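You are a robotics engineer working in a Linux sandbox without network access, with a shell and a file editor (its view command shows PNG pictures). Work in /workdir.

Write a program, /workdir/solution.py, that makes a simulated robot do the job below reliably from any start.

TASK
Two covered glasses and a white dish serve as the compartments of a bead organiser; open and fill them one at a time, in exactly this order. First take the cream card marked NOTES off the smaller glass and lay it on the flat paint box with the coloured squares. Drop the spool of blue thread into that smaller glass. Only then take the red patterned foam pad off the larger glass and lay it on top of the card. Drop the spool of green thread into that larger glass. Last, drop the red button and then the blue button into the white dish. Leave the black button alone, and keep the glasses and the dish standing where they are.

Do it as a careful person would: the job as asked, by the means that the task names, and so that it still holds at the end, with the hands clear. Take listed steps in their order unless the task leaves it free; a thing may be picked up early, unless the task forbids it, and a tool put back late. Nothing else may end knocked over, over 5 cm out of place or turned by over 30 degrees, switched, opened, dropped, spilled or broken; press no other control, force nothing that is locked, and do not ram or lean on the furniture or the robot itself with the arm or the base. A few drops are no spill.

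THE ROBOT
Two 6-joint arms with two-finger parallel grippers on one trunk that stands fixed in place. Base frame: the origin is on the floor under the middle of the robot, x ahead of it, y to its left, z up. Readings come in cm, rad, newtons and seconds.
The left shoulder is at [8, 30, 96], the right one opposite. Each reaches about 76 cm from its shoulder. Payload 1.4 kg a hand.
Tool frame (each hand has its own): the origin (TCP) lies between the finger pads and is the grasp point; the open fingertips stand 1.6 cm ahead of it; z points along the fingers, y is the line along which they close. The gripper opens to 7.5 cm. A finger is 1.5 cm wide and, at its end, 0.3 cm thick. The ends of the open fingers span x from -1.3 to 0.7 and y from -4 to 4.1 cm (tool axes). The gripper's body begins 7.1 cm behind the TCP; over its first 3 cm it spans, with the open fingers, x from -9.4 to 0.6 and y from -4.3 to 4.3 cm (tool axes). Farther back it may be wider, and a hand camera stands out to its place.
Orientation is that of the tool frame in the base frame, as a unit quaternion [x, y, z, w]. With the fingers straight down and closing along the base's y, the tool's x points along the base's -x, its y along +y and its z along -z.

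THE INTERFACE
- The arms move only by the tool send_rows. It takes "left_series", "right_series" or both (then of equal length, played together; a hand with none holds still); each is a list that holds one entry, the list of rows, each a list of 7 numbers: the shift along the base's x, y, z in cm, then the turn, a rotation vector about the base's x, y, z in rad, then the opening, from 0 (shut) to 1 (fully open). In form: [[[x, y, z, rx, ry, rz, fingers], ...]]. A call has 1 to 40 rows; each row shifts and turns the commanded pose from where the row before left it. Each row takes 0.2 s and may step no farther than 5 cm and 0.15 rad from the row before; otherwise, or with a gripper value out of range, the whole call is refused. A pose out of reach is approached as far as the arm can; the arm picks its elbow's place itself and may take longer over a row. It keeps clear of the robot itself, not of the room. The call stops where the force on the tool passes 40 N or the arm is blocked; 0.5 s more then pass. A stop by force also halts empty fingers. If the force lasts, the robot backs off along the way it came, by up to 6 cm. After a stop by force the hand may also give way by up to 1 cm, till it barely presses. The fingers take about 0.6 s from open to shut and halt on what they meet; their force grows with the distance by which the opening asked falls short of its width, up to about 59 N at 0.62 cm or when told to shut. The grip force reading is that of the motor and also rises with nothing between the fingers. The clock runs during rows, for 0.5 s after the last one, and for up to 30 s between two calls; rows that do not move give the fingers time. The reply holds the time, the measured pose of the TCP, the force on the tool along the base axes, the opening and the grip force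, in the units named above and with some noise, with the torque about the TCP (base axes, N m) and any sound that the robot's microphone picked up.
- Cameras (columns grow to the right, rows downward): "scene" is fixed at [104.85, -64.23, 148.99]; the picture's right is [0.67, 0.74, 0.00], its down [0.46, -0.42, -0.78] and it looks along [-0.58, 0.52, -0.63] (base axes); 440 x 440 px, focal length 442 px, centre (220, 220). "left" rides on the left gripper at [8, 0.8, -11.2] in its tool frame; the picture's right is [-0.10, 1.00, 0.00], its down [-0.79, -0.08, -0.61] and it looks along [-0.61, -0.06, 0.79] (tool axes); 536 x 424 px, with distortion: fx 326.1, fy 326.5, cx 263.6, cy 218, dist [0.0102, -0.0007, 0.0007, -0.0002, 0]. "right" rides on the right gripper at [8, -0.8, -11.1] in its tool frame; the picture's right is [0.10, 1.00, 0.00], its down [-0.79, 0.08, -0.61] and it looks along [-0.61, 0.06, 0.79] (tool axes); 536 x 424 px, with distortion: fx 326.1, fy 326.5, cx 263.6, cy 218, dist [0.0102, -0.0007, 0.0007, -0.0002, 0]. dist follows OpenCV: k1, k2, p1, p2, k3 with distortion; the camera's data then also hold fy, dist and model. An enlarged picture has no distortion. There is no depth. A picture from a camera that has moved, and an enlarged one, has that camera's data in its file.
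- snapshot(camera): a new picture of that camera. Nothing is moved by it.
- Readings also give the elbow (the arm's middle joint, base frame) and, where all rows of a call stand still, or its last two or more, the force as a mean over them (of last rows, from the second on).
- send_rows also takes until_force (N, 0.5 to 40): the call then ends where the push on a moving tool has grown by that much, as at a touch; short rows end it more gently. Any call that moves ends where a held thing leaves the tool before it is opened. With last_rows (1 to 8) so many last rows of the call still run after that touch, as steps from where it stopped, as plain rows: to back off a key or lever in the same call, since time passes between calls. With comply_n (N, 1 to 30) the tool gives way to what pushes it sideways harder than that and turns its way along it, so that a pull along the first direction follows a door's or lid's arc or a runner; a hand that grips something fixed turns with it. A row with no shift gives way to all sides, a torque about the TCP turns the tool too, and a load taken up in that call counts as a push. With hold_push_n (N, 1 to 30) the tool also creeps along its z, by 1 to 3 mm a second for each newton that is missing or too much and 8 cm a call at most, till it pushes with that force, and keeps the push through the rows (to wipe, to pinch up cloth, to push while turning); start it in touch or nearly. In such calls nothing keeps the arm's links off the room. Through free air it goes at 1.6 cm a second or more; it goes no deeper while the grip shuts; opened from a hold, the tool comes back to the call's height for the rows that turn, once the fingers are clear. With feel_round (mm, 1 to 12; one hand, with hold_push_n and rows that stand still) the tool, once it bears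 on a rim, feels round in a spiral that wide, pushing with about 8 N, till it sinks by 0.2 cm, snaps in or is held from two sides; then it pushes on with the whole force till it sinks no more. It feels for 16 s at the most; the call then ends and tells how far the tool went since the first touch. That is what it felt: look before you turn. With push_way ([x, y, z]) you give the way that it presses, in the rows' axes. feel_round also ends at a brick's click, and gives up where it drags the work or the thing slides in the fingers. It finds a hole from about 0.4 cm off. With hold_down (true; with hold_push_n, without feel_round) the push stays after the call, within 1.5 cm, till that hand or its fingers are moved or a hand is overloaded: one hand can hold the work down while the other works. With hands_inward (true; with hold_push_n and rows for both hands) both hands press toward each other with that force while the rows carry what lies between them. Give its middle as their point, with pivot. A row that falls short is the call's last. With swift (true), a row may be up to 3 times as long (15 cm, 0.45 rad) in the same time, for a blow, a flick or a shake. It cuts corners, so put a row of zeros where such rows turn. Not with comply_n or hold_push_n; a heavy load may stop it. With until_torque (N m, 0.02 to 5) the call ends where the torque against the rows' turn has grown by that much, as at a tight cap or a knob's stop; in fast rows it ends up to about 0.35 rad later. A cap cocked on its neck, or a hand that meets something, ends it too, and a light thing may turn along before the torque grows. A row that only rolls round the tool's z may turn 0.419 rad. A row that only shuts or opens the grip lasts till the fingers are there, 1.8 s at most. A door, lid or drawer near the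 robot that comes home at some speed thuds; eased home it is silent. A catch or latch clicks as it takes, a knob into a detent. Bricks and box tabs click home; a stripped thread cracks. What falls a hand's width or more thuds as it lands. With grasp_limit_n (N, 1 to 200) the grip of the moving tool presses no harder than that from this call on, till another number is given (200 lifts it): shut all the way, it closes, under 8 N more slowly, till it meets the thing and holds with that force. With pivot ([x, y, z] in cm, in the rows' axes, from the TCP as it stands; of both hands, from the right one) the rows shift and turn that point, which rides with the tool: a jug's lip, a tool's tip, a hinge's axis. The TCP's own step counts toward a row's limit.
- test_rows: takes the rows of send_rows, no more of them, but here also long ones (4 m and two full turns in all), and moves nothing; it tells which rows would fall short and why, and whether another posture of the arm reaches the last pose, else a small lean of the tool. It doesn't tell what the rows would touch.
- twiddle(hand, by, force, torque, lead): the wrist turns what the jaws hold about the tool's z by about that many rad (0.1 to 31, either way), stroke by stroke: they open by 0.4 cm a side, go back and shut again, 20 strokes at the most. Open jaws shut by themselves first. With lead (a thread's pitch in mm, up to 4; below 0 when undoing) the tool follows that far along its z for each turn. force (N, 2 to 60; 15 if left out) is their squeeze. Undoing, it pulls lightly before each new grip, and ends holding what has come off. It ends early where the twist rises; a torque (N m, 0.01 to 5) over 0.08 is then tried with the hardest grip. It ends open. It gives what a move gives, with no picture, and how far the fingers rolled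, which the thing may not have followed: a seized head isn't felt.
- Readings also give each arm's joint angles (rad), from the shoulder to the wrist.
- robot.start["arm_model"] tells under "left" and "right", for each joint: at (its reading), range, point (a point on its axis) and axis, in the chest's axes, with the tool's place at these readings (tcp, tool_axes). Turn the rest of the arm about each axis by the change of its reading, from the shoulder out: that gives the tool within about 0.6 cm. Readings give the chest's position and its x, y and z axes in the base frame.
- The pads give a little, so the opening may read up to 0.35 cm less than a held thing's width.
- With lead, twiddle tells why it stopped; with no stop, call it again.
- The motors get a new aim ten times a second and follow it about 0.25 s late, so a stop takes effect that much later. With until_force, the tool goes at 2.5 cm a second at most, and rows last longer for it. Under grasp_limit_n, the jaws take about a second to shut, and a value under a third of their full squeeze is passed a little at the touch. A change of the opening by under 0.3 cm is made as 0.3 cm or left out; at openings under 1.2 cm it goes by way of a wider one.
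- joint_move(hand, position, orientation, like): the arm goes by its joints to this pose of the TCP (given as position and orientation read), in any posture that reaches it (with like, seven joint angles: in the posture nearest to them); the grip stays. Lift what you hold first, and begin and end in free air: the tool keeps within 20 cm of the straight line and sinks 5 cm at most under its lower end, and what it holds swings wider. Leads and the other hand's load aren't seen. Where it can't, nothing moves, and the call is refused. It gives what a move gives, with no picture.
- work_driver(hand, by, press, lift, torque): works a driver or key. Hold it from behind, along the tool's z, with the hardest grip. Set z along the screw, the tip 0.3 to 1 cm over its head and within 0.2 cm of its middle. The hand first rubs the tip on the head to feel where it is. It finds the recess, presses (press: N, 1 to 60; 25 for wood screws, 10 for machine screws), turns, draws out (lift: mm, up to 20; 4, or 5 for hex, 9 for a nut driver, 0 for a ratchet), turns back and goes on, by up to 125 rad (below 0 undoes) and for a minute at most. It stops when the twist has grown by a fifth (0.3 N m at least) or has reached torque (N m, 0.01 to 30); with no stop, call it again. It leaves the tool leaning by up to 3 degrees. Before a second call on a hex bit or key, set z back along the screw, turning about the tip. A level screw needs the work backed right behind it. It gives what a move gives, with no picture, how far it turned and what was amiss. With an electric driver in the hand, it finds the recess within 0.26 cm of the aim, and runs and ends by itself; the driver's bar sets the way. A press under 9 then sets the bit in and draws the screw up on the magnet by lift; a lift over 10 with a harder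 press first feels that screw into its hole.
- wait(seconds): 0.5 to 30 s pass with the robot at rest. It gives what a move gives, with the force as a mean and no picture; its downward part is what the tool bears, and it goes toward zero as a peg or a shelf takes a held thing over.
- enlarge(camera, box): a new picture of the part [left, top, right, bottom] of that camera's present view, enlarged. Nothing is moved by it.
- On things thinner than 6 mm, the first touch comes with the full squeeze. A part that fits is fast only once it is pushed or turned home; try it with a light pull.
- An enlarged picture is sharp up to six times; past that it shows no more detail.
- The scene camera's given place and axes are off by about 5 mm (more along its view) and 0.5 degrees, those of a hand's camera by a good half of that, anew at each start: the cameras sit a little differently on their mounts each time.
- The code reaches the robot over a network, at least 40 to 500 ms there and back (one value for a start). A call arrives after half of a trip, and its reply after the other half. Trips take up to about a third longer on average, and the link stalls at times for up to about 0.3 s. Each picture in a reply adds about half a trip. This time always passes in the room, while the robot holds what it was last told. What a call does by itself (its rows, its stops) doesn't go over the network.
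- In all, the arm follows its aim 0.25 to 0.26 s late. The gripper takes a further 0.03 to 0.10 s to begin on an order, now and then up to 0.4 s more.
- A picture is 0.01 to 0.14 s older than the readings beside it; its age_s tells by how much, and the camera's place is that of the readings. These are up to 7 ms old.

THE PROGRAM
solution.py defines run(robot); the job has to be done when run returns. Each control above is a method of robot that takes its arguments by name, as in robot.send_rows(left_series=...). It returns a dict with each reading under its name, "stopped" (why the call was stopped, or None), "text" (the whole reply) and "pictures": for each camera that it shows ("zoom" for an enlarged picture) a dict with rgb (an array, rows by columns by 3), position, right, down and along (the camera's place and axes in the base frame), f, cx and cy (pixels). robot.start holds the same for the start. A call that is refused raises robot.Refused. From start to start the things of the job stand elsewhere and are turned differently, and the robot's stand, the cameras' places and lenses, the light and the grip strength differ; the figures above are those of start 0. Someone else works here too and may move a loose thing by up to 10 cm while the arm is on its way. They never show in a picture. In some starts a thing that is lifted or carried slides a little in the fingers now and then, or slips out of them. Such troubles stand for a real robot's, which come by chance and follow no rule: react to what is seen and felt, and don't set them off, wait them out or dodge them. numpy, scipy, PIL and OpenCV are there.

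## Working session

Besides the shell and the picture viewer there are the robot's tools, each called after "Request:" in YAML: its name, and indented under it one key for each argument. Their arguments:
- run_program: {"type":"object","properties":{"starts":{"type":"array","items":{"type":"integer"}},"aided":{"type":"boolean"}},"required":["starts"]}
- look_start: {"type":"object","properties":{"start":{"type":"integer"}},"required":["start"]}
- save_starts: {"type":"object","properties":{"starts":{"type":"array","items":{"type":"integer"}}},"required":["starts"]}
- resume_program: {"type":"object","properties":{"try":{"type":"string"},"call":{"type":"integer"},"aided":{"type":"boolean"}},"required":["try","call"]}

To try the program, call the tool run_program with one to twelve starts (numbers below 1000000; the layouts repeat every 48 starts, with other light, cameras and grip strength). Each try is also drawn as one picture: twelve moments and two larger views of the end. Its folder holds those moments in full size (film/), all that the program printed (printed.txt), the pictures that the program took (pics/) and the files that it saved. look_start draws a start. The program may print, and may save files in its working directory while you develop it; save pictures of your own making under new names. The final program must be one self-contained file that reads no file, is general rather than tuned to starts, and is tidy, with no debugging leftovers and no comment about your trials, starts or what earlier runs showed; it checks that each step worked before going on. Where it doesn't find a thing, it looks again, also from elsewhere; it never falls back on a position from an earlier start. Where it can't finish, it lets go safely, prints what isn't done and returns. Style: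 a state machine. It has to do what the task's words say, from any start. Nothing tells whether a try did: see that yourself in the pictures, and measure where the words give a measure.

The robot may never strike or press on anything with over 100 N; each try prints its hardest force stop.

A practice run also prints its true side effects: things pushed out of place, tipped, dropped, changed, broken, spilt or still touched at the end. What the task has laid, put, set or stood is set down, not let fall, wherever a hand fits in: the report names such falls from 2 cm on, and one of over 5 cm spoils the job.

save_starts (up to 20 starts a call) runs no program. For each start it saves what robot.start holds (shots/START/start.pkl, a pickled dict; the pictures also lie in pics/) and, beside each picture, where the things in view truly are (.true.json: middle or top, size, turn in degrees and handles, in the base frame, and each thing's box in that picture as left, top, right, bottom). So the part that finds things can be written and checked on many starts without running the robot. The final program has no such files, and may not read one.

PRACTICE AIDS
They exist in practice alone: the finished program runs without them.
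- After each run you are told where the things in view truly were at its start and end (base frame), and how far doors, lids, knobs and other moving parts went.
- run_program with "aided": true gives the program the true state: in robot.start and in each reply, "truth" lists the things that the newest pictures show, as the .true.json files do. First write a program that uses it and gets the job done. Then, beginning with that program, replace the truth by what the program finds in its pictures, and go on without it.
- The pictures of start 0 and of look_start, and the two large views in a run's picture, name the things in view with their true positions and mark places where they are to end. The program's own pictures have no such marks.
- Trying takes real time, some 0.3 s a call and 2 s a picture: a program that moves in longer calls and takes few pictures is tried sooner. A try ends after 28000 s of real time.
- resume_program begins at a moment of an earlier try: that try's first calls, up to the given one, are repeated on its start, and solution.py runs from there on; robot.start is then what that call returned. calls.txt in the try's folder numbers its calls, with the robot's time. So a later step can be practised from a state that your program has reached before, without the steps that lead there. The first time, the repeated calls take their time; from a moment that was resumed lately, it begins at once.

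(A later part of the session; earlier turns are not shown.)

```bash
cd /workdir && cat dev/src/7_job.py
```

```text
# ---------------------------------------------------------------------------------------------
# The job
# ---------------------------------------------------------------------------------------------

PATIENCE = 60       # states that one step may pass through before it is given up
TABLE_PRESS = 0.55  # how far below the table the soft arm is sent, to be sure that it touches


class State(enum.Enum):
    START = enum.auto()
    SURVEY = enum.auto()
    LOCATE = enum.auto()
    PLAN = enum.auto()
    APPROACH = enum.auto()
    GRASP = enum.auto()
    CARRY = enum.auto()
    RELEASE = enum.auto()
    VERIFY = enum.auto()
    RECOVER = enum.auto()
    REVIEW = enum.auto()
    FINISH = enum.auto()
    DONE = enum.auto()


class Job:
    """The state machine; each state is the method of its name and returns the next state."""

    def __init__(self, robot):
        self.world = world = World(robot.start)
        self.rig = Rig(robot, world)
        self.task = [(world.card, world.box), (world.spools["blue"], world.small_glass),
                     (world.pad, world.card), (world.spools["green"], world.large_glass),
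                     (world.buttons["red"], world.dish), (world.buttons["blue"], world.dish)]
        self.steps = list(self.task)
        self.patience = PATIENCE
        self.reviewed = False
        self.arm = world.arms[0]
        self.kind = self.grip = self.destination = self.delivery = None
        self.way_out = []           # the stages that lead the hand out of a tight place
        self.doubted = None         # a thing that was not seen where it was expected
        self.confirmed = None       # a doubted thing that a closer look has found

    @property
    def item(self):
        return self.steps[0][0]

    @property
    def target(self):
        return self.steps[0][1]

    def run(self):
        state = State.START
        while state is not State.DONE:
            self.patience -= 1
            if self.patience < 0:
                state = State.FINISH
            try:
                state = getattr(self, state.name.lower())()
            except Setback as setback:
                print(f"Setback in {state.name}: {setback}")
                state = State.RECOVER

    # States

    def start(self):
        """Takes the hands up and away from the table."""
        for arm in self.world.arms:
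            self.rig.lift_forearm(arm)
        return State.SURVEY

    def survey(self):
        """Finds the things, then views them in varied postures to fit the robot's errors."""
        world = self.world
        views = list(self.rig.sweep())
        world.take_stock(views, 7.0, 1)
        subjects = ([world.pad, world.dish, world.box, world.spools["green"], world.buttons["red"]],
                    [world.card, world.box, world.spools["blue"], world.card, world.buttons["blue"]])
        for arm, things in zip(world.arms[::-1], subjects):
            visited = [USUAL_POSTURE]
            for thing in things:
                if thing.frame and (view := self.rig.look_at(arm, thing.pos, 30, thing, visited)):
                    views.append(view)
                    visited.append(arm.posture)
        world.take_stock(views, 5.0, 1)
        world.take_stock(views, 1.5, 2)
        world.calibrated = True
        return State.LOCATE

    def locate(self):
        """Seeks whatever the step needs, or must keep clear of, that is missing or in doubt."""
        for thing in (self.world.card, self.world.pad, self.item, self.target):
            if not thing.frame or thing is self.doubted:
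                self.seek(thing)
        return State.VERIFY if self.item.support is self.target else State.PLAN

    def plan(self):
        """Chooses the arm and the grip; a thing that no arm can deliver is first set down anew."""
        world, item = self.world, self.item
        for arm in world.arms:
            self.rig.park(arm)
        choices = [(grip, kind, arm) for arm in world.arms for kind, grip
                   in enumerate(map(Planner(world, arm).best, grips(world, arm, item))) if grip]
        choices.sort(key=lambda choice: choice[0].cost)
        for destination in [self.target] + ([] if item.shape.flat else [None]):
            least = np.inf
            for grip, kind, arm in choices:
                if grip.cost + 4 < least:
                    way = Planner(world, arm).best(releases(world, arm, item, grip.hold, destination))
                    if way and grip.cost + way.cost < least:
                        least, self.grip, self.kind, self.arm = grip.cost + way.cost, grip, kind, arm
            if least < np.inf:
                self.destination = destination
                return State.APPROACH
        self.doubted, self.patience = item, self.patience - PATIENCE // 4
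        raise Setback(f"neither hand has a way to move the {item.name}")

    def approach(self):
        """Brings the hand near the item, looks at it, and fits the grip to what it sees."""
        arm, frame = self.arm, self.item.frame
        self.rig.travel(arm, self.grip.posture, self.grip.stages[0].gap)
        self.expect(self.item)
        self.grip = Planner(self.world, arm).best(grips(self.world, arm, self.item)[self.kind])
        if not self.grip or length(self.item.pos - frame.pos) > 1.5:
            return State.PLAN
        return State.GRASP if length(self.grip.posture - arm.posture) < 0.4 else State.APPROACH

    def grasp(self):
        """Closes in with a last look, shuts the fingers, checks their gap and lifts the item."""
        arm, rig, item = self.arm, self.rig, self.item
        clear, before, *stages = self.grip.stages
        self.way_out, planned = [clear], item.pos
        rig.glide(arm, clear, before)
        if not item.shape.flat:
            self.expect(item)
            if length(item.pos - planned) > 0.6:
                raise Setback(f"the {item.name} has moved")
        before, around, closing, lifted = (stage.moved(item.pos - planned)
                                           for stage in (before, *stages))
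        rig.settle(arm, before)
        self.way_out, self.doubted, self.confirmed, item.touched = [before, clear], item, None, True
        rig.glide(arm, around)
        if item.shape.flat or item.shape.thread:
            rig.settle(arm, around)
            rig.glide(arm, closing)
        else:
            rig.glide(arm, closing.moved(-TABLE_PRESS * UP))
        rig.set_gap(arm, 0.0, grasp_limit_n=LIGHT_GRIP)
        if arm.gap < EMPTY_GAP or not -0.65 < arm.gap - item.shape.width < 1.0:
            item.misses.append(closing.rot)
            raise Setback(f"the fingers missed the {item.name}")
        arm.take(item, self.grip.hold)
        self.way_out, self.doubted = [replace(clear, gap=0.0)], None
        rig.glide(arm, lifted)
        rig.set_gap(arm, 0.0, grasp_limit_n=FIRM_GRIP)
        self.way_out = []
        return State.CARRY

    def carry(self):
        """Brings the load over its destination, looks at that, and fits the release to it."""
        arm = self.arm
        if self.doubted:
            self.seek(self.doubted)
        self.rig.travel(arm, self.plan_delivery().posture)
        if self.destination:
            self.expect(self.destination)
        self.delivery = self.plan_delivery()
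        return State.RELEASE if length(self.delivery.posture - arm.posture) < 0.4 else State.CARRY

    def release(self):
        """Lowers the load, opens the fingers and takes them away."""
        arm, rig = self.arm, self.rig
        above, lowest, opened, *away = self.delivery.stages
        self.way_out = [above]
        rig.glide(arm, above)
        rig.glide(arm, lowest)
        rig.settle(arm, lowest)
        pose, self.way_out = arm.let_go(), away
        if self.item.shape.flat:
            self.item.support = self.destination
            self.item.put(*pose)
        rig.set_gap(arm, opened.gap)
        self.withdraw()
        return State.VERIFY if self.destination else State.LOCATE

    def verify(self):
        """Goes on to the next step only once the item is seen where it belongs."""
        if not self.in_place(self.item, self.target):
            self.doubted = self.item
            return State.LOCATE
        self.steps.pop(0)
        self.patience, self.doubted, self.confirmed = PATIENCE, None, None
        if self.steps:
            return State.LOCATE
        return State.FINISH if self.reviewed else State.REVIEW

    def recover(self):
        """Frees the hand after a setback and takes the step up again where it stands."""
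        arm = self.arm
        if arm.load or self.way_out:
            self.rig.set_gap(arm, 0.0 if arm.load else self.way_out[0].gap)
        self.withdraw()
        if not self.world.calibrated:
            return State.SURVEY
        if arm.load:
            return State.CARRY
        if not self.steps:
            return State.REVIEW
        fell_in = (self.item.touched and not self.item.frame and self.target.shape.floor
                   and self.target.inset(self.item.last_place) > -5)
        return State.VERIFY if fell_in else State.LOCATE

    def review(self):
        """Checks that all that is in sight still holds, and takes up again what does not."""
        self.steps = [(item, target) for item, target in self.task
                      if not self.world.covered(item) and not self.in_place(item, target)]
        self.reviewed, self.doubted = True, self.item if self.steps else None
        return State.LOCATE if self.steps else State.FINISH

    def finish(self):
        """Puts a load back where it was taken, clears the hands and reports what is left."""
        arm, rig = self.arm, self.rig
        with contextlib.suppress(Setback):
            self.withdraw()
            if arm.load:
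                clear, before, around, closing, lifted = self.grip.stages
                rig.travel(arm, solve_posture(arm.base, lifted.pos, lifted.rot))
                rig.glide(arm, closing)
                arm.let_go()
                rig.set_gap(arm, closing.gap)
                rig.glide(arm, around, before, clear)
        for each in self.world.arms:
            with contextlib.suppress(Setback):
                rig.park(each)
        for item, target in self.steps:
            print(f"Not done: the {item.name} to the {target.name}")
        return State.DONE

    # What the states share

    def expect(self, thing):
        """Looks through the working hand's camera, and doubts a thing that it does not show."""
        view = self.rig.snap(self.arm)
        if not (self.world.observe(view, thing) or thing is self.confirmed
                or view.presence(thing.shape, *thing.pose, view.free) > 0.6):
            self.doubted = thing
            raise Setback(f"the {thing.name} is not seen where it was")

    def seek(self, thing):
        """Looks for a thing where it was last known, and then all over the table."""
        world, rig = self.world, self.rig

        def views():
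            if thing.last_place is not None:
                yield from rig.close_ups(thing.last_place, 36, thing, 3)
            yield from rig.sweep()

        for view in views():
            if world.observe(view, thing):
                self.doubted, self.confirmed = None, thing
                return
            if world.discover(view, thing) and world.observe(view, thing):
                self.doubted = self.confirmed = None
                return
        self.patience -= PATIENCE // 3
        raise Setback(f"the {thing.name} cannot be found")

    def plan_delivery(self):
        """The best way to let go of the load; what cannot be delivered is set down instead."""
        arm = self.arm
        way = Planner(self.world, arm).best(
            releases(self.world, arm, arm.load, arm.hold, self.destination))
        if not way:
            self.destination = self.target if arm.load.shape.flat else None
            raise Setback(f"the hand has no way to put the {arm.load.name} down there")
        return way

    def withdraw(self):
        while self.way_out:
            self.rig.glide(self.arm, self.way_out.pop(0))

    def in_place(self, item, target):
        """Whether a look from above shows the item on or in its target."""
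        middle = target.pos + target.shape.height / 2 * UP
        for view in self.rig.close_ups(middle, 27, target, 2):
            if item.shape.flat:
                if self.world.observe(view, item):
                    return item.support is target and target.inset(item.pos) > 0
            else:
                self.world.observe(view, target)
                if self.world.shows_inside(view, item, target):
                    item.frame = item.support = None
                    return True
        return False


def run(robot):
    Job(robot).run()
```

```bash
cd /workdir && cat dev/src/1_geometry.py dev/src/2_things.py
```

```text
"""Bead organiser: uncover two glasses, drop a spool into each and two buttons into a dish.

The arms' readings are off by degrees, so the program keeps one least-squares model of the
joints, the cameras and the things on the table, and refits it with every picture. A state
machine takes each step of the job through locate, approach, grasp, carry, release and verify.
Lengths are in cm, angles in rad, and poses in the base frame unless they are called local.
"""
import collections
import contextlib
import enum
import functools
import itertools
from dataclasses import dataclass, replace

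import cv2
import numpy as np
from scipy.spatial.transform import Rotation

HANDS = ("left", "right")
TABLE = 80.0
WORK_MIDDLE = np.array([52.0, 10.0])
WORK_HALF = np.array([24.0, 76.0])
UP = np.array([0.0, 0.0, 1.0])


# ---------------------------------------------------------------------------------------------
# Geometry
# ---------------------------------------------------------------------------------------------

def turn(axis, angle):
    """Rotation matrices about the x (0), y (1) or z (2) axis."""
    angle = np.asarray(angle, float)
    i, j = (axis + 1) % 3, (axis + 2) % 3
    rot = np.zeros(angle.shape + (3, 3))
    rot[..., axis, axis] = 1
    rot[..., i, i] = rot[..., j, j] = np.cos(angle)
    rot[..., j, i] = np.sin(angle)
    rot[..., i, j] = -np.sin(angle)
    return rot


def from_rotvec(vector):
    return Rotation.from_rotvec(vector).as_matrix()


def to_rotvec(rot):
    return Rotation.from_matrix(rot).as_rotvec()


def from_axes(*axes):
    return Rotation.from_matrix(np.column_stack(axes)).as_matrix()


def inverse(rot):
    return np.swapaxes(rot, -1, -2)


def rotate(rot, vectors):
    """Each vector turned by its own rotation."""
    return (rot @ np.asarray(vectors, float)[..., None])[..., 0]


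def place(pos, rot, points):
    """The same local points at each of the poses."""
    return pos[..., None, :] + points @ inverse(rot)


def relative(base, pose):
    """A pose in the local frame of another."""
    return rotate(inverse(base[1]), pose[0] - base[0]), inverse(base[1]) @ pose[1]


def compose(base, local):
    return base[0] + rotate(base[1], local[0]), base[1] @ local[1]


def hinge_twists(points, axes):
    """The twists (shift at the origin, turn), as columns, of turns about axes through points."""
    return np.hstack([np.cross(points, axes), axes]).T


def free_twists(point, axes):
    """The twists of shifts along three axes and of turns about them through a point."""
    return np.hstack([np.hstack([axes, 0 * axes]).T, hinge_twists(point, axes)])


def length(vectors):
    return np.sqrt(np.einsum("...i,...i", vectors, vectors))


def unit(vectors):
    return vectors / (length(vectors)[..., None] + 1e-12)


def heading(vectors):
    return np.arctan2(vectors[..., 1], vectors[..., 0])


def ramp(value, zero, one):
    return np.clip((value - zero) / (one - zero), 0, 1)


def combinations(*choices):
    return [axis.ravel() for axis in np.meshgrid(*choices, indexing="ij")]


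def at_height(points, z):
    return np.column_stack([points, np.broadcast_to(z, len(points))])


def patch(half_x, half_y, count_x, count_y):
    return np.column_stack(combinations(np.linspace(-half_x, half_x, count_x),
                                        np.linspace(-half_y, half_y, count_y)))


def circle(radius, count):
    """Points on a circle, and their outward normals."""
    angles = np.arange(count) * 2 * np.pi / count
    normals = np.column_stack([np.cos(angles), np.sin(angles)])
    return radius * normals, normals


def rectangle(half_x, half_y, step, corner=0.4):
    """Points on a rectangle's sides, short of its corners, and their outward normals."""
    points, normals = [], []
    for nx, ny in ((1, 0), (0, 1), (-1, 0), (0, -1)):
        out, side = (half_x, half_y) if nx else (half_y, half_x)
        for along in np.linspace(corner - side, side - corner, max(2, round(2 * side / step))):
            points.append((nx * out - ny * along, ny * out + nx * along))
            normals.append((nx, ny))
    return np.array(points), np.array(normals, float)


# ---------------------------------------------------------------------------------------------
# The arms' build
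# ---------------------------------------------------------------------------------------------

SHOULDER = np.array([2.0, 0.0, 0.0])
UPPER_ARM = np.array([0.0, 0.0, 26.4])
FOREARM = np.array([24.5, 0.0, 6.0])
WRIST = np.array([7.4, 0.0, 0.0])
WRIST_TO_TCP = np.array([4.4, 0.0, 16.63])
TOOL_AHEAD = turn(1, np.pi / 2)
TOOL_DOWN = turn(1, np.pi)
JOINT_LOW = np.array([-1.7, -1.0, -1.08, -1.47, -1.33, -1.98])
JOINT_HIGH = np.array([1.7, 1.95, 1.36, 1.47, 1.33, 1.98])
USUAL_POSTURE = np.array([0.0, 0.4, 0.0, 1.0, 0.0, 0.0])
FULL_GAP = 7.5
TIP = 1.58

# A finger's sections along the tool's z: (z, least x, thickness). Its straight edge is at x = 0.7.
FINGER_SECTIONS = np.array([(TIP, -0.7, 0.28), (0.8, -1.3, 0.38), (0.0, -2.0, 0.5),
                            (-0.6, -2.6, 0.6), (-1.2, -3.2, 0.72), (-2.0, -4.0, 1.05),
                            (-2.8, -4.9, 1.4), (-3.8, -6.3, 1.8), (-5.0, -9.4, 2.35),
                            (-6.4, -9.4, 2.35)])


def linkage(base, posture):
    """The TCP's pose, and a point on each joint's axis with that axis, for any postures."""
    q = np.moveaxis(np.asarray(posture, float), -1, 0)
    plane = turn(2, q[0])
    shoulder = base + plane @ SHOULDER
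    elbow = shoulder + plane @ turn(1, q[1]) @ UPPER_ARM
    wrist = elbow + plane @ turn(1, q[1] + q[2]) @ FOREARM
    pitched = plane @ turn(1, q[1] + q[2] + q[3])
    hub = wrist + pitched @ WRIST
    swung = pitched @ turn(2, q[4])
    rot = swung @ turn(0, q[5]) @ TOOL_AHEAD
    points = np.stack([base + 0 * hub, shoulder, elbow, wrist, hub, hub], -2)
    axes = np.stack([plane[..., 2]] + [plane[..., 1]] * 3 + [pitched[..., 2], swung[..., 0]], -2)
    return hub + rot @ WRIST_TO_TCP, rot, points, axes


def solve_posture(base, pos, rot):
    """The elbow-up joint angles for any TCP poses; NaN where a pose is too far away."""
    hub = pos - rot @ WRIST_TO_TCP - base
    local = turn(2, -heading(hub)) @ rot @ TOOL_AHEAD.T
    swing = np.arcsin(np.clip(local[..., 1, 0], -1, 1))
    pitch = np.arctan2(-local[..., 2, 0], local[..., 0, 0])
    roll = np.arctan2(-local[..., 1, 2], local[..., 1, 1])
    out = length(hub[..., :2]) - SHOULDER[0] - WRIST[0] * np.cos(pitch)
    up = hub[..., 2] + WRIST[0] * np.sin(pitch)
    span, upper, fore = np.hypot(out, up), length(UPPER_ARM), length(FOREARM)
    with np.errstate(invalid="ignore"):
        at_shoulder = np.arccos((span ** 2 + upper ** 2 - fore ** 2) / (2 * span * upper))
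        at_elbow = np.arccos((span ** 2 - upper ** 2 - fore ** 2) / (2 * upper * fore))
    shoulder = np.arctan2(out, up) - at_shoulder
    elbow = at_elbow - np.arctan2(FOREARM[0], FOREARM[2])
    return np.stack([heading(hub), shoulder, elbow, pitch - shoulder - elbow, swing, roll], -1)


def finger_points(gap, side):
    """Points on one finger's surface, in the tool frame."""
    return np.array([(x, side * (gap / 2 + depth), z)
                     for z, least, thickness in FINGER_SECTIONS
                     for x in np.linspace(least, 0.7, 3 + int(-least / 2.5))
                     for depth in (0.0, thickness)])


SLIDE_POINTS = np.vstack([at_height(rectangle(5.05, 4.3, 2.2, 0.0)[0] - [4.35, 0], z)
                          for z in (-5.6, -8.3)])
HAND_BALLS = np.array([(-4.4, 0, z, 3.1) for z in (-10.0, -12.5, -15.0, -17.5)]
                      + [(-8.0, 0, -9.5, 1.8), (1.0, 0, -11.3, 1.4), (3.3, 0, -11.5, 1.5),
                         (5.6, 0, -11.7, 1.6), (8.6, 0, -12.0, 2.4)])


@functools.lru_cache(maxsize=None)
def hand_balls(gap):
    """Balls (x, y, z, radius) in the tool frame that outline the hand; the camera's is last."""
    points = np.vstack([finger_points(gap, -1), finger_points(gap, 1), SLIDE_POINTS])
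    return np.vstack([at_height(points, 0.0), HAND_BALLS])


def link_balls(points, axes):
    """Centres and radii of balls that outline the forearm, the wrist and the upper arm."""
    shoulder, elbow, wrist, hub = (points[..., i, :] for i in (1, 2, 3, 4))
    motor = axes[..., 4, :]
    centres = [wrist + share * (elbow - wrist) for share in np.linspace(0, 1, 7)]
    centres += [hub + 4.5 * motor, hub + 7.0 * motor, (hub + wrist) / 2 + 3.5 * motor]
    centres += [elbow + share * (shoulder - elbow) for share in (0.0, 0.2, 0.4, 0.6)]
    return np.stack(centres, -2), np.array([3.9] * 7 + [3.5] * 3 + [6.0, 4.5, 4.5, 4.5])
# ---------------------------------------------------------------------------------------------
# What the things look like
# ---------------------------------------------------------------------------------------------

# log(red / green), log(blue / green) and log brightness, each relative to the table's wood in the
# same picture, and by how much a thin line is darker than its surroundings.
Hue = collections.namedtuple("Hue", "r b light line")
WOOD = np.array([0.21, -0.33, 4.6])


def tint(red, blue):
    """A colour test for one hue, at any strength from about half of the given one."""
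    strength = np.hypot(red, blue)

    def test(h):
        along = (h.r * red + h.b * blue) / strength
        across = np.abs(h.r * blue - h.b * red) / strength
        return ramp(along / strength, 0.35, 0.6) * ramp(across / np.maximum(along, 0.05), 0.3, 0.15)
    return test


PAN_TINTS = {(0, 0): (-0.88, 0.56), (1, 0): (-0.84, -0.16), (2, 0): (-0.48, -0.75),
             (3, 0): (0.19, -0.41), (0, 1): (-0.03, -1.27), (1, 1): (0.38, -0.72),
             (2, 1): (1.02, 0.15), (3, 1): (0.83, 0.54), (4, 1): (0.27, 1.02),
             (5, 1): (-0.42, 0.96)}

# Each colour test rates a hue from 0 to 1.
COLOURS = {
    "wood": lambda h: (ramp(np.hypot(h.r - 0.02, 0.75 * (h.b + 0.03)), 0.16, 0.08)
                       * ramp(h.light, -1.1, -0.8)),
    "white": lambda h: ramp(np.hypot(h.r + 0.18, h.b - 0.29), 0.2, 0.1) * ramp(h.light, -0.6, -0.3),
    "cream": lambda h: (ramp(np.hypot(h.r + 0.135, h.b - 0.135), 0.115, 0.055)
                        * ramp(h.light, -0.5, -0.2)),
    "red": lambda h: ramp(h.r, 0.14, 0.45) * ramp(h.b, -0.45, -0.25),
    "blue": lambda h: ramp(h.b - h.r, 0.55, 0.8) * ramp(h.b, 0.3, 0.42) * ramp(h.r, 0, -0.15),
    "green": lambda h: ramp(h.r, -0.2, -0.45) * ramp(h.b, 0.1, -0.1),
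    "black": lambda h: ramp(np.hypot(h.r + 0.1, h.b - 0.18), 0.4, 0.25) * ramp(h.light, -0.4, -0.8),
    "dark": lambda h: ramp(h.light, -0.15, -0.5),
    "line": lambda h: ramp(h.line, 0.12, 0.3),
    "damask": lambda h: ramp(h.r, -0.05, 0.15) * ramp(h.b, 0.1, 0.22) * ramp(h.b, 0.8, 0.6),
    "rosy": lambda h: ramp(h.r + h.b, 0.14, 0.3) * ramp(h.b, 0.1, 0.22) * ramp(h.r, -0.15, -0.05),
    **{pan: tint(*hue) for pan, hue in PAN_TINTS.items()},
}
PATTERNED = ("rosy",)
WALL = 0.25
THREAD = 1.22


@dataclass(eq=False)
class Shape:
    """An upright box or cylinder in a local frame whose origin is the middle of its underside.

    marks: (colour, height, points, weight), where a colour is expected or, if negative, is not.
    rims: (colour, points, normals, low, high), the upright walls that make its outline.
    floor: the height of the inner floor, if it is a vessel.
    """
    half: tuple
    height: float
    marks: list = ()
    rims: list = ()
    yaws: range = range(1)
    round: bool = False
    floor: float = None
    sunken_rims: bool = False
    thread: str = None

    @property
    def radius(self):
        return self.half[0] if self.round else np.hypot(*self.half)

    @property
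    def width(self):
        """What the fingers close on: a cover's thickness, or another thing's girth."""
        return self.height if self.flat else 2 * self.half[1]

    @property
    def flat(self):
        return self.half[1] > 4 * self.height

    def hull(self):
        points = circle(self.radius, 12)[0] if self.round else patch(*self.half, 5, 5)
        return np.vstack([at_height(points, 0.0), at_height(points, self.height)])

    def distance(self, points):
        """The signed distance of local points from the solid."""
        if self.round:
            out = length(points[..., :2])[..., None] - self.radius
            if self.floor:
                out = np.abs(out + WALL / 2) - WALL / 2
        else:
            out = np.abs(points[..., :2]) - self.half
        out = np.concatenate([out, np.abs(points[..., 2:] - self.height / 2) - self.height / 2], -1)
        return length(np.maximum(out, 0)) + np.minimum(out.max(-1), 0)

    def outline(self, eye):
        """The (colour, points, tangents) of the edges that show from a local point of view."""
        parts = []
        for colour, points, normals, low, high in self.rims:
            near = ((eye[:2] - points) * normals).sum(1) > 0
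            shown = ~(near & self.sunken_rims)
            tangents = at_height(normals[:, ::-1] * [-1, 1], 0.0)
            parts.append((colour, at_height(points, np.where(near, low, high))[shown],
                          tangents[shown]))
        if self.thread and length(eye[:2]) > 0.3 * eye[2]:
            for side in (-1, 1):
                angle = np.arctan2(eye[1], eye[0]) + side * np.arccos(THREAD / length(eye[:2]))
                points = np.tile(THREAD * np.array([np.cos(angle), np.sin(angle)]), (5, 1))
                parts.append((self.thread, at_height(points, np.linspace(0.7, 2.8, 5)),
                              np.tile(side * UP, (5, 1))))
        return [part for part in parts if len(part[1])]


class LyingSpool(Shape):
    """A spool on its side, with its axis along the local x; its outline is that of the thread."""

    def outline(self, eye):
        axle = self.half[1] * UP
        across = (eye - axle) * [0, 1, 1]
        facing, parts = THREAD * unit(across), []
        for side, end in zip((-1, 1), np.outer((-1, 1), [1.0, 0.0, 0.0])):
            flank = turn(0, side * np.arccos(min(THREAD / length(across), 1))) @ facing
            arc = turn(0, np.linspace(-0.8, 0.8, 6)) @ facing
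            parts += [(self.thread, axle + flank + np.linspace(-1.3 * end, 1.3 * end, 8),
                       np.tile(end, (8, 1))),
                      (self.thread, axle + arc + 1.75 * end, unit(np.cross(arc, end)))]
        return parts


def pan_middle(column, row):
    return np.array([-6.25 + 2.5 * column, -1.8 - 3.1 * row])


def spool_shapes(colour):
    """A spool standing, and on its side."""
    return [Shape((1.4, 1.4), 4.3, round=True, thread=colour,
                  marks=[("white", 4.3, circle(1.0, 12)[0], 0.5),
                         ("white", 4.3, circle(2.1, 12)[0], -0.3),
                         (colour, 1.5, circle(0.6, 6)[0], 0.5)],
                  rims=[("white", *circle(1.4, 24), 3.9, 4.3)]),
            LyingSpool((2.15, 1.4), 2.8, yaws=range(0, 180, 15), thread=colour,
                       marks=[(colour, 1.8, patch(1.4, 0.8, 4, 3), 0.7),
                              (colour, 1.8, rectangle(2.6, 1.8, 1.0)[0], -0.7),
                              ("white", 2.3, patch(2.0, 0.6, 2, 3), 0.4)])]


def button_shape(colour):
    return Shape((1.1, 1.1), 0.4, round=True,
                 marks=[(colour, 0.3, np.vstack([circle(0.8, 12)[0], circle(0.4, 4)[0]]), 0.85),
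                        (colour, 0.3, circle(1.7, 16)[0], -0.7),
                        ("wood", 0.3, circle(1.9, 16)[0], 0.2)],
                 rims=[(colour, *circle(1.07, 24), 0.1, 0.3)])


def glass_shape(radius, height):
    return Shape((radius, radius), height, round=True, floor=1.15,
                 marks=[("line", height - 0.1, circle(radius + out, 36)[0], weight)
                        for out, weight in ((-0.1, 2.0), (-0.8, -1.0), (0.6, -1.0))],
                 rims=[("line", *circle(radius, 40), height - 0.15, height - 0.05)])


CARD = Shape((6.35, 3.8), 0.2, yaws=range(0, 180, 10),
             marks=[("cream", 0.2, rectangle(5.8, 3.25, 1.3)[0], 0.75),
                    ("line", 0.2, patch(2.2, 2.4, 12, 2), 0.8),
                    ("cream", 0.2, rectangle(7.0, 4.45, 1.5)[0], -0.8)],
             rims=[("cream", *rectangle(6.35, 3.8, 0.6), 0.0, 0.2)])
PAD = Shape((5.85, 4.4), 0.8, yaws=range(0, 180, 10),
            marks=[("damask", 0.8, patch(5.1, 3.7, 6, 5), 1.1),
                   ("damask", 0.8, rectangle(6.7, 5.2, 1.5)[0], -0.8)],
            rims=[("rosy", *rectangle(5.82, 4.37, 0.6, 0.6), 0.8, 0.8)])
PAINT_BOX = Shape((8.25, 6.7), 1.6, yaws=range(0, 360, 6), sunken_rims=True,
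                  marks=[(pan, 1.2, pan_middle(*pan) + patch(0.5, 0.6, 2, 2), 0.1)
                         for pan in PAN_TINTS],
                  rims=[(pan, pan_middle(*pan) + points, normals, 1.2, 1.2) for pan in PAN_TINTS
                        for points, normals in [rectangle(1.025, 1.25, 0.8, 0.55)]])
DISH = Shape((4.25, 4.25), 3.0, round=True, floor=0.8,
             marks=[("white", 2.9, np.vstack([circle(3.7, 20)[0], circle(2.0, 8)[0]]), 1.0),
                    ("white", 2.9, circle(5.0, 24)[0], -0.8)],
             rims=[("white", *circle(4.2, 40), 2.75, 2.95)])

# The edges of a finger that its own camera sees against the table: (x, depth of the finger, z).
FINGER_EDGES = np.array([[(0.6, 1.5, -3.15), (0.6, 0.72, -1.2)],
                         [(0.6, 0.72, -1.2), (0.55, 0.25, 1.5)],
                         [(0.55, 0.0, 1.55), (-0.55, 0.0, 1.55)],
                         [(-0.55, 0.0, 1.55), (-1.95, 0.0, 0.0)],
                         [(-1.95, 0.0, 0.0), (-3.7, 0.07, -2.0)]])


def finger_outline(gap):
    """The fingers' edges in the tool frame, in the form of Shape.outline."""
    shares = np.linspace(0.15, 0.85, 5)[:, None]
    return [("dark", start + shares * (end - start), np.tile(side * unit(end - start), (5, 1)))
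            for side in (-1, 1)
            for start, end in (FINGER_EDGES + [0, gap / 2, 0]) * [1, side, 1]]
```

```bash
cd /workdir && cat dev/src/3_vision.py
```

```text
# ---------------------------------------------------------------------------------------------
# Vision
# ---------------------------------------------------------------------------------------------

class Unknowns:
    """Small corrections that are fitted to the pictures, with their spread before any picture."""

    def __init__(self, spread):
        self.spread = np.ravel(spread).astype(float)
        self.value = np.zeros(len(self.spread))


class Frame:
    """A nominal pose, maybe on a carrier, with an unknown shift and turn."""

    def __init__(self, nominal, error, carrier=None):
        self.nominal, self.error, self.carrier = nominal, error, carrier
        self.update()

    def update(self):
        """Works out the pose, and its twist for each unknown that it depends on."""
        pose = (self.nominal[0] + self.error.value[:3],
                from_rotvec(self.error.value[3:]) @ self.nominal[1])
        axes, self.twists = np.eye(3), {}
        if self.carrier:
            self.carrier.update()
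            axes, self.twists = self.carrier.rot.T, dict(self.carrier.twists)
            pose = compose((self.carrier.pos, self.carrier.rot), pose)
        self.pos, self.rot = pose
        self.twists[self.error] = free_twists(self.pos, axes)


class Camera(Frame):
    """The pinhole camera of one picture."""

    def __init__(self, picture, nominal, error, carrier=None):
        super().__init__(nominal, error, carrier)
        self.focal = picture["f"]
        self.centre = np.array([picture["cx"], picture["cy"]]) - 0.5

    def local(self, points):
        return (points - self.pos) @ self.rot

    def project(self, points):
        local = self.local(points)
        return self.centre + self.focal * local[..., :2] / np.maximum(local[..., 2:], 0.01)

    def down_to(self, points, height):
        """Where the lines of sight through the points come down to that height."""
        rays = points - self.pos
        return self.pos + rays * (height - self.pos[2]) / np.minimum(rays[..., 2:], -1e-3)

    def misfit(self, edges, pos, rot):
        """Each edge's distance in pixels from the posed shape, and its slope for a twist of it."""
        points = place(pos, rot, edges[:, :3])
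        local, normals = self.local(points), edges[:, 3:5]
        rays = local[:, :2] / local[:, 2:]
        errors = ((self.centre + self.focal * rays - edges[:, 5:]) * normals).sum(1)
        slopes = at_height(normals, -(normals * rays).sum(1)) @ self.rot.T
        slopes *= self.focal / local[:, 2:]
        return errors, np.hstack([slopes, np.cross(points, slopes)])


@dataclass(eq=False)
class Match:
    """An outline fitted to a picture; each edge is (local point, normal, pixel)."""
    camera: Camera
    pos: np.ndarray
    rot: np.ndarray
    edges: np.ndarray
    quality: float


def sample(image, pixels):
    """The image's values at a grid of pixel positions; zero outside it."""
    return cv2.remap(image, np.clip(pixels, -1e4, 1e4).astype("f4"), None, cv2.INTER_LINEAR)


class View:
    """One picture, freed of distortion, with the convex hulls of some point sets masked out.

    doubt: by about how many cm things may seem higher or lower than they are.
    """

    def __init__(self, picture, camera, hulls, margin, doubt):
        self.camera, self.doubt = camera, doubt
        rgb = np.asarray(picture["rgb"], "u1")
        if "dist" in picture:
            ideal, lens = (np.array([[camera.focal, 0, camera.centre[0]],
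                                     [0, focal_y, camera.centre[1]], [0, 0, 1]])
                           for focal_y in (camera.focal, picture["fy"]))
            maps = cv2.initUndistortRectifyMap(lens, np.array(picture["dist"]), None, ideal,
                                               rgb.shape[1::-1], cv2.CV_32FC1)
            rgb = cv2.remap(rgb, *maps, cv2.INTER_CUBIC, borderMode=cv2.BORDER_REPLICATE)
        self.image = cv2.GaussianBlur(rgb.astype("f4"), (0, 0), 0.8)
        self.free = np.ones(rgb.shape[:2], "f4")
        self.free = self.without(hulls, margin)
        red, green, blue = np.log(self.image + 6).transpose(2, 0, 1)
        self.hues = np.dstack([red - green, blue - green, (red + green + blue) / 3])
        lines = cv2.morphologyEx(green, cv2.MORPH_BLACKHAT, np.ones((11, 11), "u1"))
        self.hues = np.dstack([self.hues - self.wood_hues(), lines]).astype("f4")

    def wood_hues(self):
        """The usual hues of the bare table in this picture."""
        camera = self.camera
        rows, columns = np.mgrid[2:self.free.shape[0]:5, 2:self.free.shape[1]:5].reshape(2, -1)
        rays = at_height((np.column_stack([columns, rows]) - camera.centre) / camera.focal, 1.0)
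        points = camera.down_to(place(camera.pos, camera.rot, rays), TABLE)
        hues = cv2.blur(self.hues, (5, 5))[rows, columns]
        wooden = (np.abs(hues[:, :2] - WOOD[:2]) < 0.11).all(1) & (self.free[rows, columns] > 0)
        wooden &= (np.abs(points[:, :2] - WORK_MIDDLE) < WORK_HALF - 8).all(1)
        return np.median(hues[wooden], 0) if wooden.sum() > 50 else WOOD

    def colour(self, name, pixels):
        return COLOURS[name](Hue(*sample(self.hues, pixels).transpose(2, 0, 1))).astype("f4")

    def without(self, hulls, margin):
        """The mask of free pixels, less those near the convex hulls of some point sets."""
        free = self.free.copy()
        for points in hulls:
            if self.camera.local(points)[:, 2].min() > 1.5:
                corners = cv2.convexHull(np.rint(self.camera.project(points)).astype("i4"))
                cv2.fillConvexPoly(free, corners, 0)
                cv2.polylines(free, [corners], True, 0, 2 * margin + 1)
        return free

    def shown(self, points, free):
        """Which of the points lie on free pixels."""
        return sample(free, self.camera.project(points)[None])[0] > 0.5

    def search(self, shape, level, middle, half, free, step=0.25):
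        """The score and pose at which the shape's marks fit best within a level rectangle."""
        area = middle + patch(*np.broadcast_to(half, 2), 25, 75)
        area = area[self.shown(at_height(area, level), free)]
        best = (0.0, None, None)
        if not len(area):
            return best
        cells = np.ceil(np.ptp(area, axis=0) / step).astype(int) + 9
        border = int(max(length(mark[2]).max() for mark in shape.marks) / step) + 2
        indices = np.mgrid[-border:cells[0] + border, -border:cells[1] + border]
        grid = area.min(0) + step * (np.moveaxis(indices, 0, -1) - 4)
        grid = np.dstack([grid, np.full(grid.shape[:2], level)])
        pixels = {height: self.camera.project(grid + height * UP)
                  for height in {mark[1] for mark in shape.marks}}
        maps = [self.colour(colour, pixels[height]) * sample(free, pixels[height])
                * (weight / len(points)) for colour, height, points, weight in shape.marks]
        for rot in turn(2, np.radians(shape.yaws)):
            scores = np.zeros(cells, "f4")
            for votes, mark in zip(maps, shape.marks):
                for i, j in np.rint(mark[2] @ rot[:2, :2].T / step).astype(int) + border:
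                    scores += votes[i:i + cells[0], j:j + cells[1]]
            _, score, _, (j, i) = cv2.minMaxLoc(cv2.GaussianBlur(scores, (0, 0), 0.8))
            if score > best[0]:
                best = score, grid[i + border, j + border].copy(), rot
        return best

    def edges(self, outline, pos, rot, reach, free):
        """The edges found within so many pixels of an outline, and how many could have been."""
        found, visible = [], 0
        steps = np.arange(-reach - 4, reach + 4.1, 0.5)
        falling = np.array([[1.0] * 6 + [0.0] * 3 + [-1.0] * 6]) / 6
        for colour, points, tangents in outline:
            pixels = self.camera.project(place(pos, rot, points))
            along = self.camera.project(place(pos, rot, points + 0.01 * tangents)) - pixels
            normals = unit(along[:, ::-1] * [-1, 1])
            lines = pixels[:, None] + steps[:, None] * normals[:, None]
            usable = cv2.erode((sample(free, lines) > 0.99).astype("u1"), np.ones((1, 11)))
            rating = self.colour(colour, lines)
            fall = cv2.filter2D(rating, -1, falling) * usable * (np.abs(steps) <= reach)
            clear = fall.max(1) > 0.3
            blends_in = ~clear & (rating.mean(1) > 0.6)
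            visible += np.sum(usable[:, len(steps) // 2] & ~blends_in)
            rough = steps[(fall * (1 - 0.3 * (steps / reach) ** 2)).argmax(1)]
            slope = (fall if colour in PATTERNED
                     else length(np.gradient(sample(self.image, lines), axis=1)))
            peak = (slope * np.exp(-0.5 * ((steps - rough[:, None]) / 2.5) ** 2)).argmax(1)
            near = np.clip(peak, 3, len(steps) - 4)[:, None] + np.arange(-3, 4)
            weights = np.take_along_axis(slope, near, 1)
            weights = np.maximum(weights - 0.6 * weights.max(1, keepdims=True), 1e-9)
            offsets = np.average(steps[near], 1, weights)
            found.append(np.hstack([points, normals, pixels + offsets[:, None] * normals])[clear])
        return np.vstack(found), visible

    def match(self, outline_from, pos, rot, free, within):
        """Fits an outline to the picture, from a pose within so many cm of the true one."""
        camera, moved = self.camera, np.zeros(6)
        pixels_per_cm = camera.focal / max(length(pos - camera.pos), 5)
        tilt = 0.05 * self.doubt
        stiffness = np.diag(1 / np.array([2.0, 2.0, self.doubt, tilt, tilt, 0.2]) ** 2)
        for reach in np.maximum(3, np.rint(np.geomspace(within, 0.12, 4) * pixels_per_cm)):
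            outline = outline_from((camera.pos - pos) @ rot)
            edges, visible = self.edges(outline, pos, rot, reach, free)
            if len(edges) < 8:
                return None
            for scale in np.geomspace(reach, max(0.7, reach / 6), 5):
                errors, slopes = camera.misfit(edges, pos, rot)
                slopes = slopes @ free_twists(pos, np.eye(3))
                weights = 1 / ((1 + (errors / scale) ** 2) * max(1, scale / 2)) ** 2
                step = -np.linalg.solve(slopes.T * weights @ slopes + stiffness,
                                        slopes.T * weights @ errors + stiffness @ moved)
                moved, pos, rot = moved + step, pos + step[:3], from_rotvec(step[3:]) @ rot
        close = np.abs(camera.misfit(edges, pos, rot)[0]) < max(1.2, 0.06 * pixels_per_cm)
        agreement = close.sum() / max(visible, close.sum(), 1)
        coverage = close.sum() / sum(len(part[1]) for part in outline)
        if agreement < 0.6 or coverage < 0.4:
            return None
        return Match(camera, pos, rot, edges[close], agreement * coverage)

    def presence(self, shape, pos, rot, free):
        """From 0 to about 1, how well a posed shape's colours show where they should."""
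        total = 0.0
        for colour, height, points, weight in shape.marks:
            points = place(pos, rot, at_height(points, height))
            points = points[self.shown(points, free)]
            if weight > 0 and len(points):
                total += weight * self.colour(colour, self.camera.project(points)[None]).mean()
        return total

    def follow(self, shape, pos, rot, free):
        """The match of a resting shape near a pose, brought to that pose's height."""
        if unit(self.camera.pos - pos)[2] < 0.27:
            return None
        within = 1.3 if shape.radius > 3 and not shape.sunken_rims else 0.6
        match = self.match(shape.outline, pos, rot, free, within)
        if match and self.presence(shape, match.pos, match.rot, free) > 0.3:
            resting = self.camera.down_to(match.pos, pos[2])
            if length(resting - match.pos) < 0.2 * length(pos - self.camera.pos):
                return replace(match, pos=resting)
        return None

    def find(self, shape, level, middle, half, free):
        """The shape's best match within a level rectangle, if it is a convincing one."""
        score, pos, rot = self.search(shape, level, middle, half, free)
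        match = self.follow(shape, pos, rot, free) if score > 0.45 else None
        return match and replace(match, quality=match.quality * score)

    def area_of(self, shape, middle, radius):
        """How many square cm of a level disc show the shape's colours."""
        points = patch(radius, radius, 41, 41)
        pixels = self.camera.project(middle + at_height(points[length(points) < radius], 0.0))[None]
        ratings = [self.colour(colour, pixels) for colour, _, _, weight in shape.marks
                   if weight > 0 and colour != "wood"]
        return np.pi * radius ** 2 * np.mean(np.max(ratings, 0) * sample(self.free, pixels))
```

```bash
cd /workdir && cat dev/src/4_world.py
```

```text
# ---------------------------------------------------------------------------------------------
# The model of the arms, the cameras and the things
# ---------------------------------------------------------------------------------------------

class Stance:
    """The tool's frame at the moment of a picture, with that moment's own play in the joints."""

    def __init__(self, arm):
        self.arm, self.reading, self.gap = arm, arm.reading, arm.gap
        self.terms = error_terms(self.reading)
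        self.play = Unknowns(np.radians([0.15, 0.18, 0.18, 0.22, 0.2, 0.2]))

    def update(self):
        arm = self.arm
        posture = self.reading + arm.joint_errors(self.terms) + self.play.value
        self.pos, self.rot, points, axes = linkage(arm.base, posture)
        joints = hinge_twists(points, axes)
        self.twists = {arm.shift: np.eye(6, 3), self.play: joints,
                       arm.bend: np.hstack([joints * term for term in self.terms])}


def error_terms(reading):
    """What a joint's error is made of: a constant, its angle, and the hand's weight on it."""
    pos, _, points, axes = linkage(np.zeros(3), reading)
    levers = (np.cross((pos + 2 * points[-1]) / 3 - points, -UP) * axes).sum(1)
    return np.array([np.ones(6), reading - USUAL_POSTURE, levers / [40, 40, 30, 12, 6, 3]])


def camera_pose(picture):
    return (np.array(picture["position"], float),
            from_axes(picture["right"], picture["down"], picture["along"]))


class Arm:
    """One arm: its readings, its fitted errors, what it was last told and what it holds."""

    def __init__(self, name, start):
        self.name, self.side = name, 1 if name == "left" else -1
        self.read(start)
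        offset, rot = linkage(np.zeros(3), self.reading)[:2]
        pos = np.array(start[name + "_position"])
        self.nominal_base = pos - offset
        self.mount = relative((pos, rot), camera_pose(start["pictures"][name]))
        self.mount_error = Unknowns([0.3] * 3 + [0.006] * 3)
        self.shift = Unknowns([1.5, 0.7, 0.7])
        self.bend = Unknowns(np.radians([[0.6, 0.9, 1.5, 3.0, 2.0, 2.2], [0.8] * 6, [0.5] * 6]))
        self.stance = Stance(self)
        self.command, self.opening = self.reading, FULL_GAP
        self.load = self.hold = None

    def read(self, reply):
        angles = np.delete(reply[self.name + "_joint angles"], 2)
        signs = [-self.side, 1, 1, 1, self.side, -self.side]
        self.reading = (angles - [0, 0, np.pi / 2, 0, np.pi / 2, 0]) * signs
        self.gap = reply[self.name + "_finger_gap"]

    def joint_errors(self, terms):
        return (terms * self.bend.value.reshape(terms.shape)).sum(0)

    def error_at(self, reading):
        """True less read joint angles; the play last seen still counts in nearby postures."""
        nearness = np.exp(-length(reading - self.stance.reading) ** 2)
        return self.joint_errors(error_terms(reading)) + nearness * self.stance.play.value

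    def reading_for(self, posture):
        return posture - self.error_at(posture - self.error_at(posture))

    @property
    def base(self):
        return self.nominal_base + self.shift.value

    @property
    def posture(self):
        return self.reading + self.error_at(self.reading)

    @property
    def pose(self):
        return linkage(self.base, self.posture)[:2]

    def take(self, thing, hold):
        """Notes that the hand holds a thing, with that pose in the tool frame."""
        self.load, self.hold = thing, hold
        thing.frame = thing.support = None

    def let_go(self):
        """Notes that the load has left the hand, and gives the pose that it had."""
        pose = compose(self.pose, self.hold)
        self.load.last_place = np.append(pose[0][:2], TABLE)
        self.load = self.hold = None
        return pose

    def balls(self):
        """Centres and radii of balls that outline the arm and the hand behind the fingers."""
        pos, rot, points, axes = linkage(self.base, self.posture)
        centres, radii = link_balls(points, axes)
        return (np.vstack([centres, place(pos, rot, HAND_BALLS[:, :3])]),
                np.append(radii, HAND_BALLS[:, 3]))

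    def hand_hulls(self):
        """Sets of points whose convex hulls are the fingers, their slide and the load."""
        parts = [finger_points(self.gap, -1), finger_points(self.gap, 1), SLIDE_POINTS]
        if self.load:
            parts.append(place(*self.hold, self.load.shape.hull))
        return [place(*self.pose, part) for part in parts]


class Thing:
    """A thing of the job and the shapes in which it may rest; it has a frame while it rests."""

    def __init__(self, name, *shapes, support=None):
        self.name, self.shapes, self.shape, self.support = name, shapes, shapes[0], support
        self.frame = self.last_place = None
        self.touched = False
        self.misses = []

    def level_on(self, support):
        """The height of its underside: on the table, or on or in a support."""
        if not support:
            return TABLE
        if support.shape.floor and not self.shape.flat:
            return support.level + support.shape.floor
        return support.top

    @property
    def level(self):
        return self.level_on(self.support)

    @property
    def top(self):
        return self.level + self.shape.height

    @property
    def pos(self):
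        return self.frame.pos

    @property
    def pose(self):
        return self.frame.pos, self.frame.rot

    @property
    def yaw(self):
        return heading(self.frame.rot[:, 0])

    @property
    def hull(self):
        return place(*self.pose, self.shape.hull)

    def put(self, pos, rot):
        """Starts a new estimate of where the thing rests."""
        stacked = self.support and self.level < TABLE + 5
        spread = [20, 20] + ([0.3, 0.05, 0.05] if stacked else [0.03, 0.003, 0.003])
        yaw, yaw_spread = (0.0, 0.001) if self.shape.round else (heading(rot[:, 0]), 1.0)
        self.frame = Frame((np.append(pos[:2], self.level), turn(2, yaw)),
                           Unknowns(spread + [yaw_spread]))
        self.last_place = self.pos

    def inset(self, point):
        """How far inside this thing's footprint a point lies; negative outside it."""
        local = ((point - self.pos) @ self.frame.rot)[:2]
        return np.min(self.shape.half - (length(local) if self.shape.round else np.abs(local)))

    def could_rest(self, point, support):
        """Whether it could rest there; an untouched cover is taken to move with its glass."""
        return not (self.touched and support) or support.inset(point) > 0

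    def facing(self, match):
        """The match in this thing's own frame; a rectangle may be matched half a turn round."""
        if self.shape.round or match.rot[:, 0] @ self.frame.rot[:, 0] > 0:
            return match
        return replace(match, edges=match.edges * [-1, -1, 1, 1, 1, 1, 1])

    def offset(self, match):
        """About how many cm the match lies from the estimate, across the line of sight."""
        errors, slopes = match.camera.misfit(self.facing(match).edges, *self.pose)
        return np.percentile(np.abs(errors) / length(slopes[:, :3]), 80)


class World:
    """All that is known, and the sightings that it is fitted to."""

    def __init__(self, start):
        self.arms = [Arm(name, start) for name in HANDS]
        self.scene_error = Unknowns([0.45] * 3 + [0.007] * 3)
        self.small_glass = Thing("smaller glass", glass_shape(3.5, 8.0))
        self.large_glass = Thing("larger glass", glass_shape(4.0, 9.2))
        self.card = Thing("card", CARD, support=self.small_glass)
        self.pad = Thing("foam pad", PAD, support=self.large_glass)
        self.box = Thing("paint box", PAINT_BOX)
        self.dish = Thing("white dish", DISH)
        self.spools = {colour: Thing(f"{colour} spool", *spool_shapes(colour))
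                       for colour in ("blue", "green")}
        self.buttons = {colour: Thing(f"{colour} button", button_shape(colour))
                        for colour in ("red", "blue", "black")}
        self.things = [self.pad, self.card, self.box, self.dish, *self.spools.values(),
                       *self.buttons.values(), self.small_glass, self.large_glass]
        self.sightings = []
        self.calibrated = False

    @property
    def placed(self):
        return [thing for thing in self.things if thing.frame]

    def covered(self, thing):
        return any(cover.support is thing for cover in (self.card, self.pad))

    def other(self, arm):
        return self.arms[1 - self.arms.index(arm)]

    def view(self, picture, arm=None):
        """The view of a picture from an arm's camera or the scene's, with the robot masked out."""
        camera = (Camera(picture, arm.mount, arm.mount_error, Stance(arm)) if arm
                  else Camera(picture, camera_pose(picture), self.scene_error))
        disc = at_height(circle(1.0, 12)[0], 0.0) @ camera.rot.T
        hulls = [hull for each in self.arms for hull in each.hand_hulls()]
        hulls += [centre + radius * disc for each in self.arms
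                  for centre, radius in zip(*each.balls()) if camera.local(centre)[2] > 2 * radius]
        return View(picture, camera, hulls, 10 if arm else 2, 0.5 if self.calibrated else 2.0)

    def mask(self, view, thing, level=None):
        """The pixels in which neither the robot nor another thing can hide or mimic a thing."""
        others = [other for other in self.placed if other is not thing and not other.shape.floor]
        return view.without([other.hull for other in others
                             if other.top > (level or thing.level) + 0.1], 1)

    def fit(self, tolerance):
        """Refits all unknowns, narrowing the misfit allowed a sighting from so many pixels."""
        frames = list(dict.fromkeys(frame for subject, match in self.sightings
                                    for frame in (subject, match.camera)))
        if not frames:
            return
        blocks = list(dict.fromkeys(block for frame in frames for block in frame.twists))
        spread = np.concatenate([block.spread for block in blocks])
        ends = np.cumsum([len(block.spread) for block in blocks])
        slots = dict(zip(blocks, np.split(np.arange(len(spread)), ends)))
        for scale in np.geomspace(tolerance, 3, 2 + int(np.log2(tolerance / 3))):
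            matrix = np.diag(1 / spread ** 2)
            gradient = np.concatenate([block.value for block in blocks]) / spread ** 2
            for subject, match in self.sightings:
                twists = {block: -twist for block, twist in match.camera.twists.items()}
                for block, twist in subject.twists.items():
                    twists[block] = twists.get(block, 0) + twist
                errors, slopes = match.camera.misfit(match.edges, subject.pos, subject.rot)
                shared = np.column_stack([0.04 * slopes[:, :3], 0.3 + 0.04 * length(slopes[:, :3])])
                noise = np.diag((0.4 + 0.02 * length(slopes[:, :3])) ** 2) + shared @ shared.T
                jacobian = slopes @ np.hstack(list(twists.values()))
                weighted = np.linalg.solve(noise, jacobian).T
                weighted /= (1 + np.mean(errors ** 2) / scale ** 2) ** 3
                used = np.concatenate([slots[block] for block in twists])
                matrix[np.ix_(used, used)] += weighted @ jacobian
                gradient[used] += weighted @ errors
            step = np.linalg.solve(matrix, gradient)
            for block in blocks:
                block.value -= step[slots[block]]
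            for frame in frames:
                frame.update()

    def take_stock(self, views, spread, viewpoints):
        """Finds every thing anew, where enough viewpoints agree on it within so many cm."""
        self.sightings = []
        for thing in self.things:
            thing.frame = None
        for view in views:
            view.camera.update()
            if view.camera.carrier:
                self.sight_fingers(view)
        for thing in self.things:
            if self.covered(thing):
                continue
            found = [view.find(thing.shape, thing.level, WORK_MIDDLE, WORK_HALF,
                               self.mask(view, thing)) for view in views]
            groups = [[other for other in found if other and length(other.pos - match.pos) < spread]
                      for match in found if match]
            groups = [group for group in groups
                      if len({match.camera.carrier for match in group}) >= viewpoints]
            if groups:
                group = max(groups, key=lambda each: sum(match.quality ** 2 for match in each))
                best = max(group, key=lambda match: match.quality)
                thing.put(best.pos, best.rot)
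                self.sightings += [(thing.frame, thing.facing(match)) for match in group]
        self.fit(20 * spread)
        self.place_glasses()

    def sight_fingers(self, view):
        """Notes where a hand's camera sees its own fingers, which ties it to the tool."""
        tool = view.camera.carrier
        match = view.match(lambda eye: finger_outline(tool.gap), tool.pos, tool.rot,
                           np.ones_like(view.free), 0.8)
        if match:
            self.sightings.append((tool, match))

    def place_glasses(self):
        """A glass stands under the middle of its cover until a finger has come to that."""
        for cover in (self.card, self.pad):
            if cover.frame and not cover.touched:
                cover.support.put(*cover.pose)

    def track(self, view, thing, wanted):
        """The thing's match in a view, where it was or where it has been moved to, or None."""
        free = self.mask(view, thing)
        shown = view.shown(thing.hull, free).mean()
        match = view.follow(thing.shape, *thing.pose, free) if shown > 0.3 else None
        if not match and (shown > 0.7 or wanted):
            match = view.find(thing.shape, thing.level, thing.pos[:2], 13.0, free)
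        if match and thing.offset(match) > (0.6 if thing.touched else 1.4):
            if (match.quality < (0.3 if wanted else 0.55)
                    or not thing.could_rest(match.pos, thing.support)):
                return None
            thing.put(match.pos, match.rot)
        return match

    def observe(self, view, wanted):
        """Refits the model to what a view shows, and tells whether the wanted thing is in that."""
        matches = {thing: match for thing in self.placed if not self.covered(thing)
                   and (match := self.track(view, thing, thing is wanted))}
        self.note(matches)
        if wanted in matches and wanted.offset(matches[wanted]) > 0.5:
            wanted.put(matches[wanted].pos, matches[wanted].rot)
            self.note({wanted: matches[wanted]})
        if matches and view.camera.carrier:
            view.camera.carrier.arm.stance = view.camera.carrier
        return wanted in matches

    def note(self, matches):
        self.sightings += [(thing.frame, thing.facing(match)) for thing, match in matches.items()]
        self.fit(30)
        self.place_glasses()

    def discover(self, view, thing):
        """Seeks a thing all over a view, in each of its shapes and on whatever may bear it."""
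        places = [(None if thing.touched else thing.support, WORK_MIDDLE, WORK_HALF)]
        places += [(other, other.pos[:2], other.shape.radius) for other in self.placed
                   if thing.touched and other is not thing and other.shape.radius > 3]
        finds = []
        for (support, *area), shape in itertools.product(places, thing.shapes):
            level = thing.level_on(support)
            match = view.find(shape, level, *area, self.mask(view, thing, level))
            if match and match.quality > 0.4 and thing.could_rest(match.pos, support):
                finds.append((match.quality + 0.2 * bool(support), shape, support, match))
        if finds:
            _, thing.shape, thing.support, match = max(finds, key=lambda find: find[0])
            thing.put(match.pos, match.rot)
        return bool(finds)

    def shows_inside(self, view, item, vessel):
        """Whether a view from above shows a spool or a button in a vessel."""
        shape = item.shapes[0]
        middle = vessel.pos + (vessel.shape.floor + shape.height / 2) * UP
        return view.area_of(shape, middle, vessel.shape.radius - 0.5) > 1.7 * shape.radius ** 2
```

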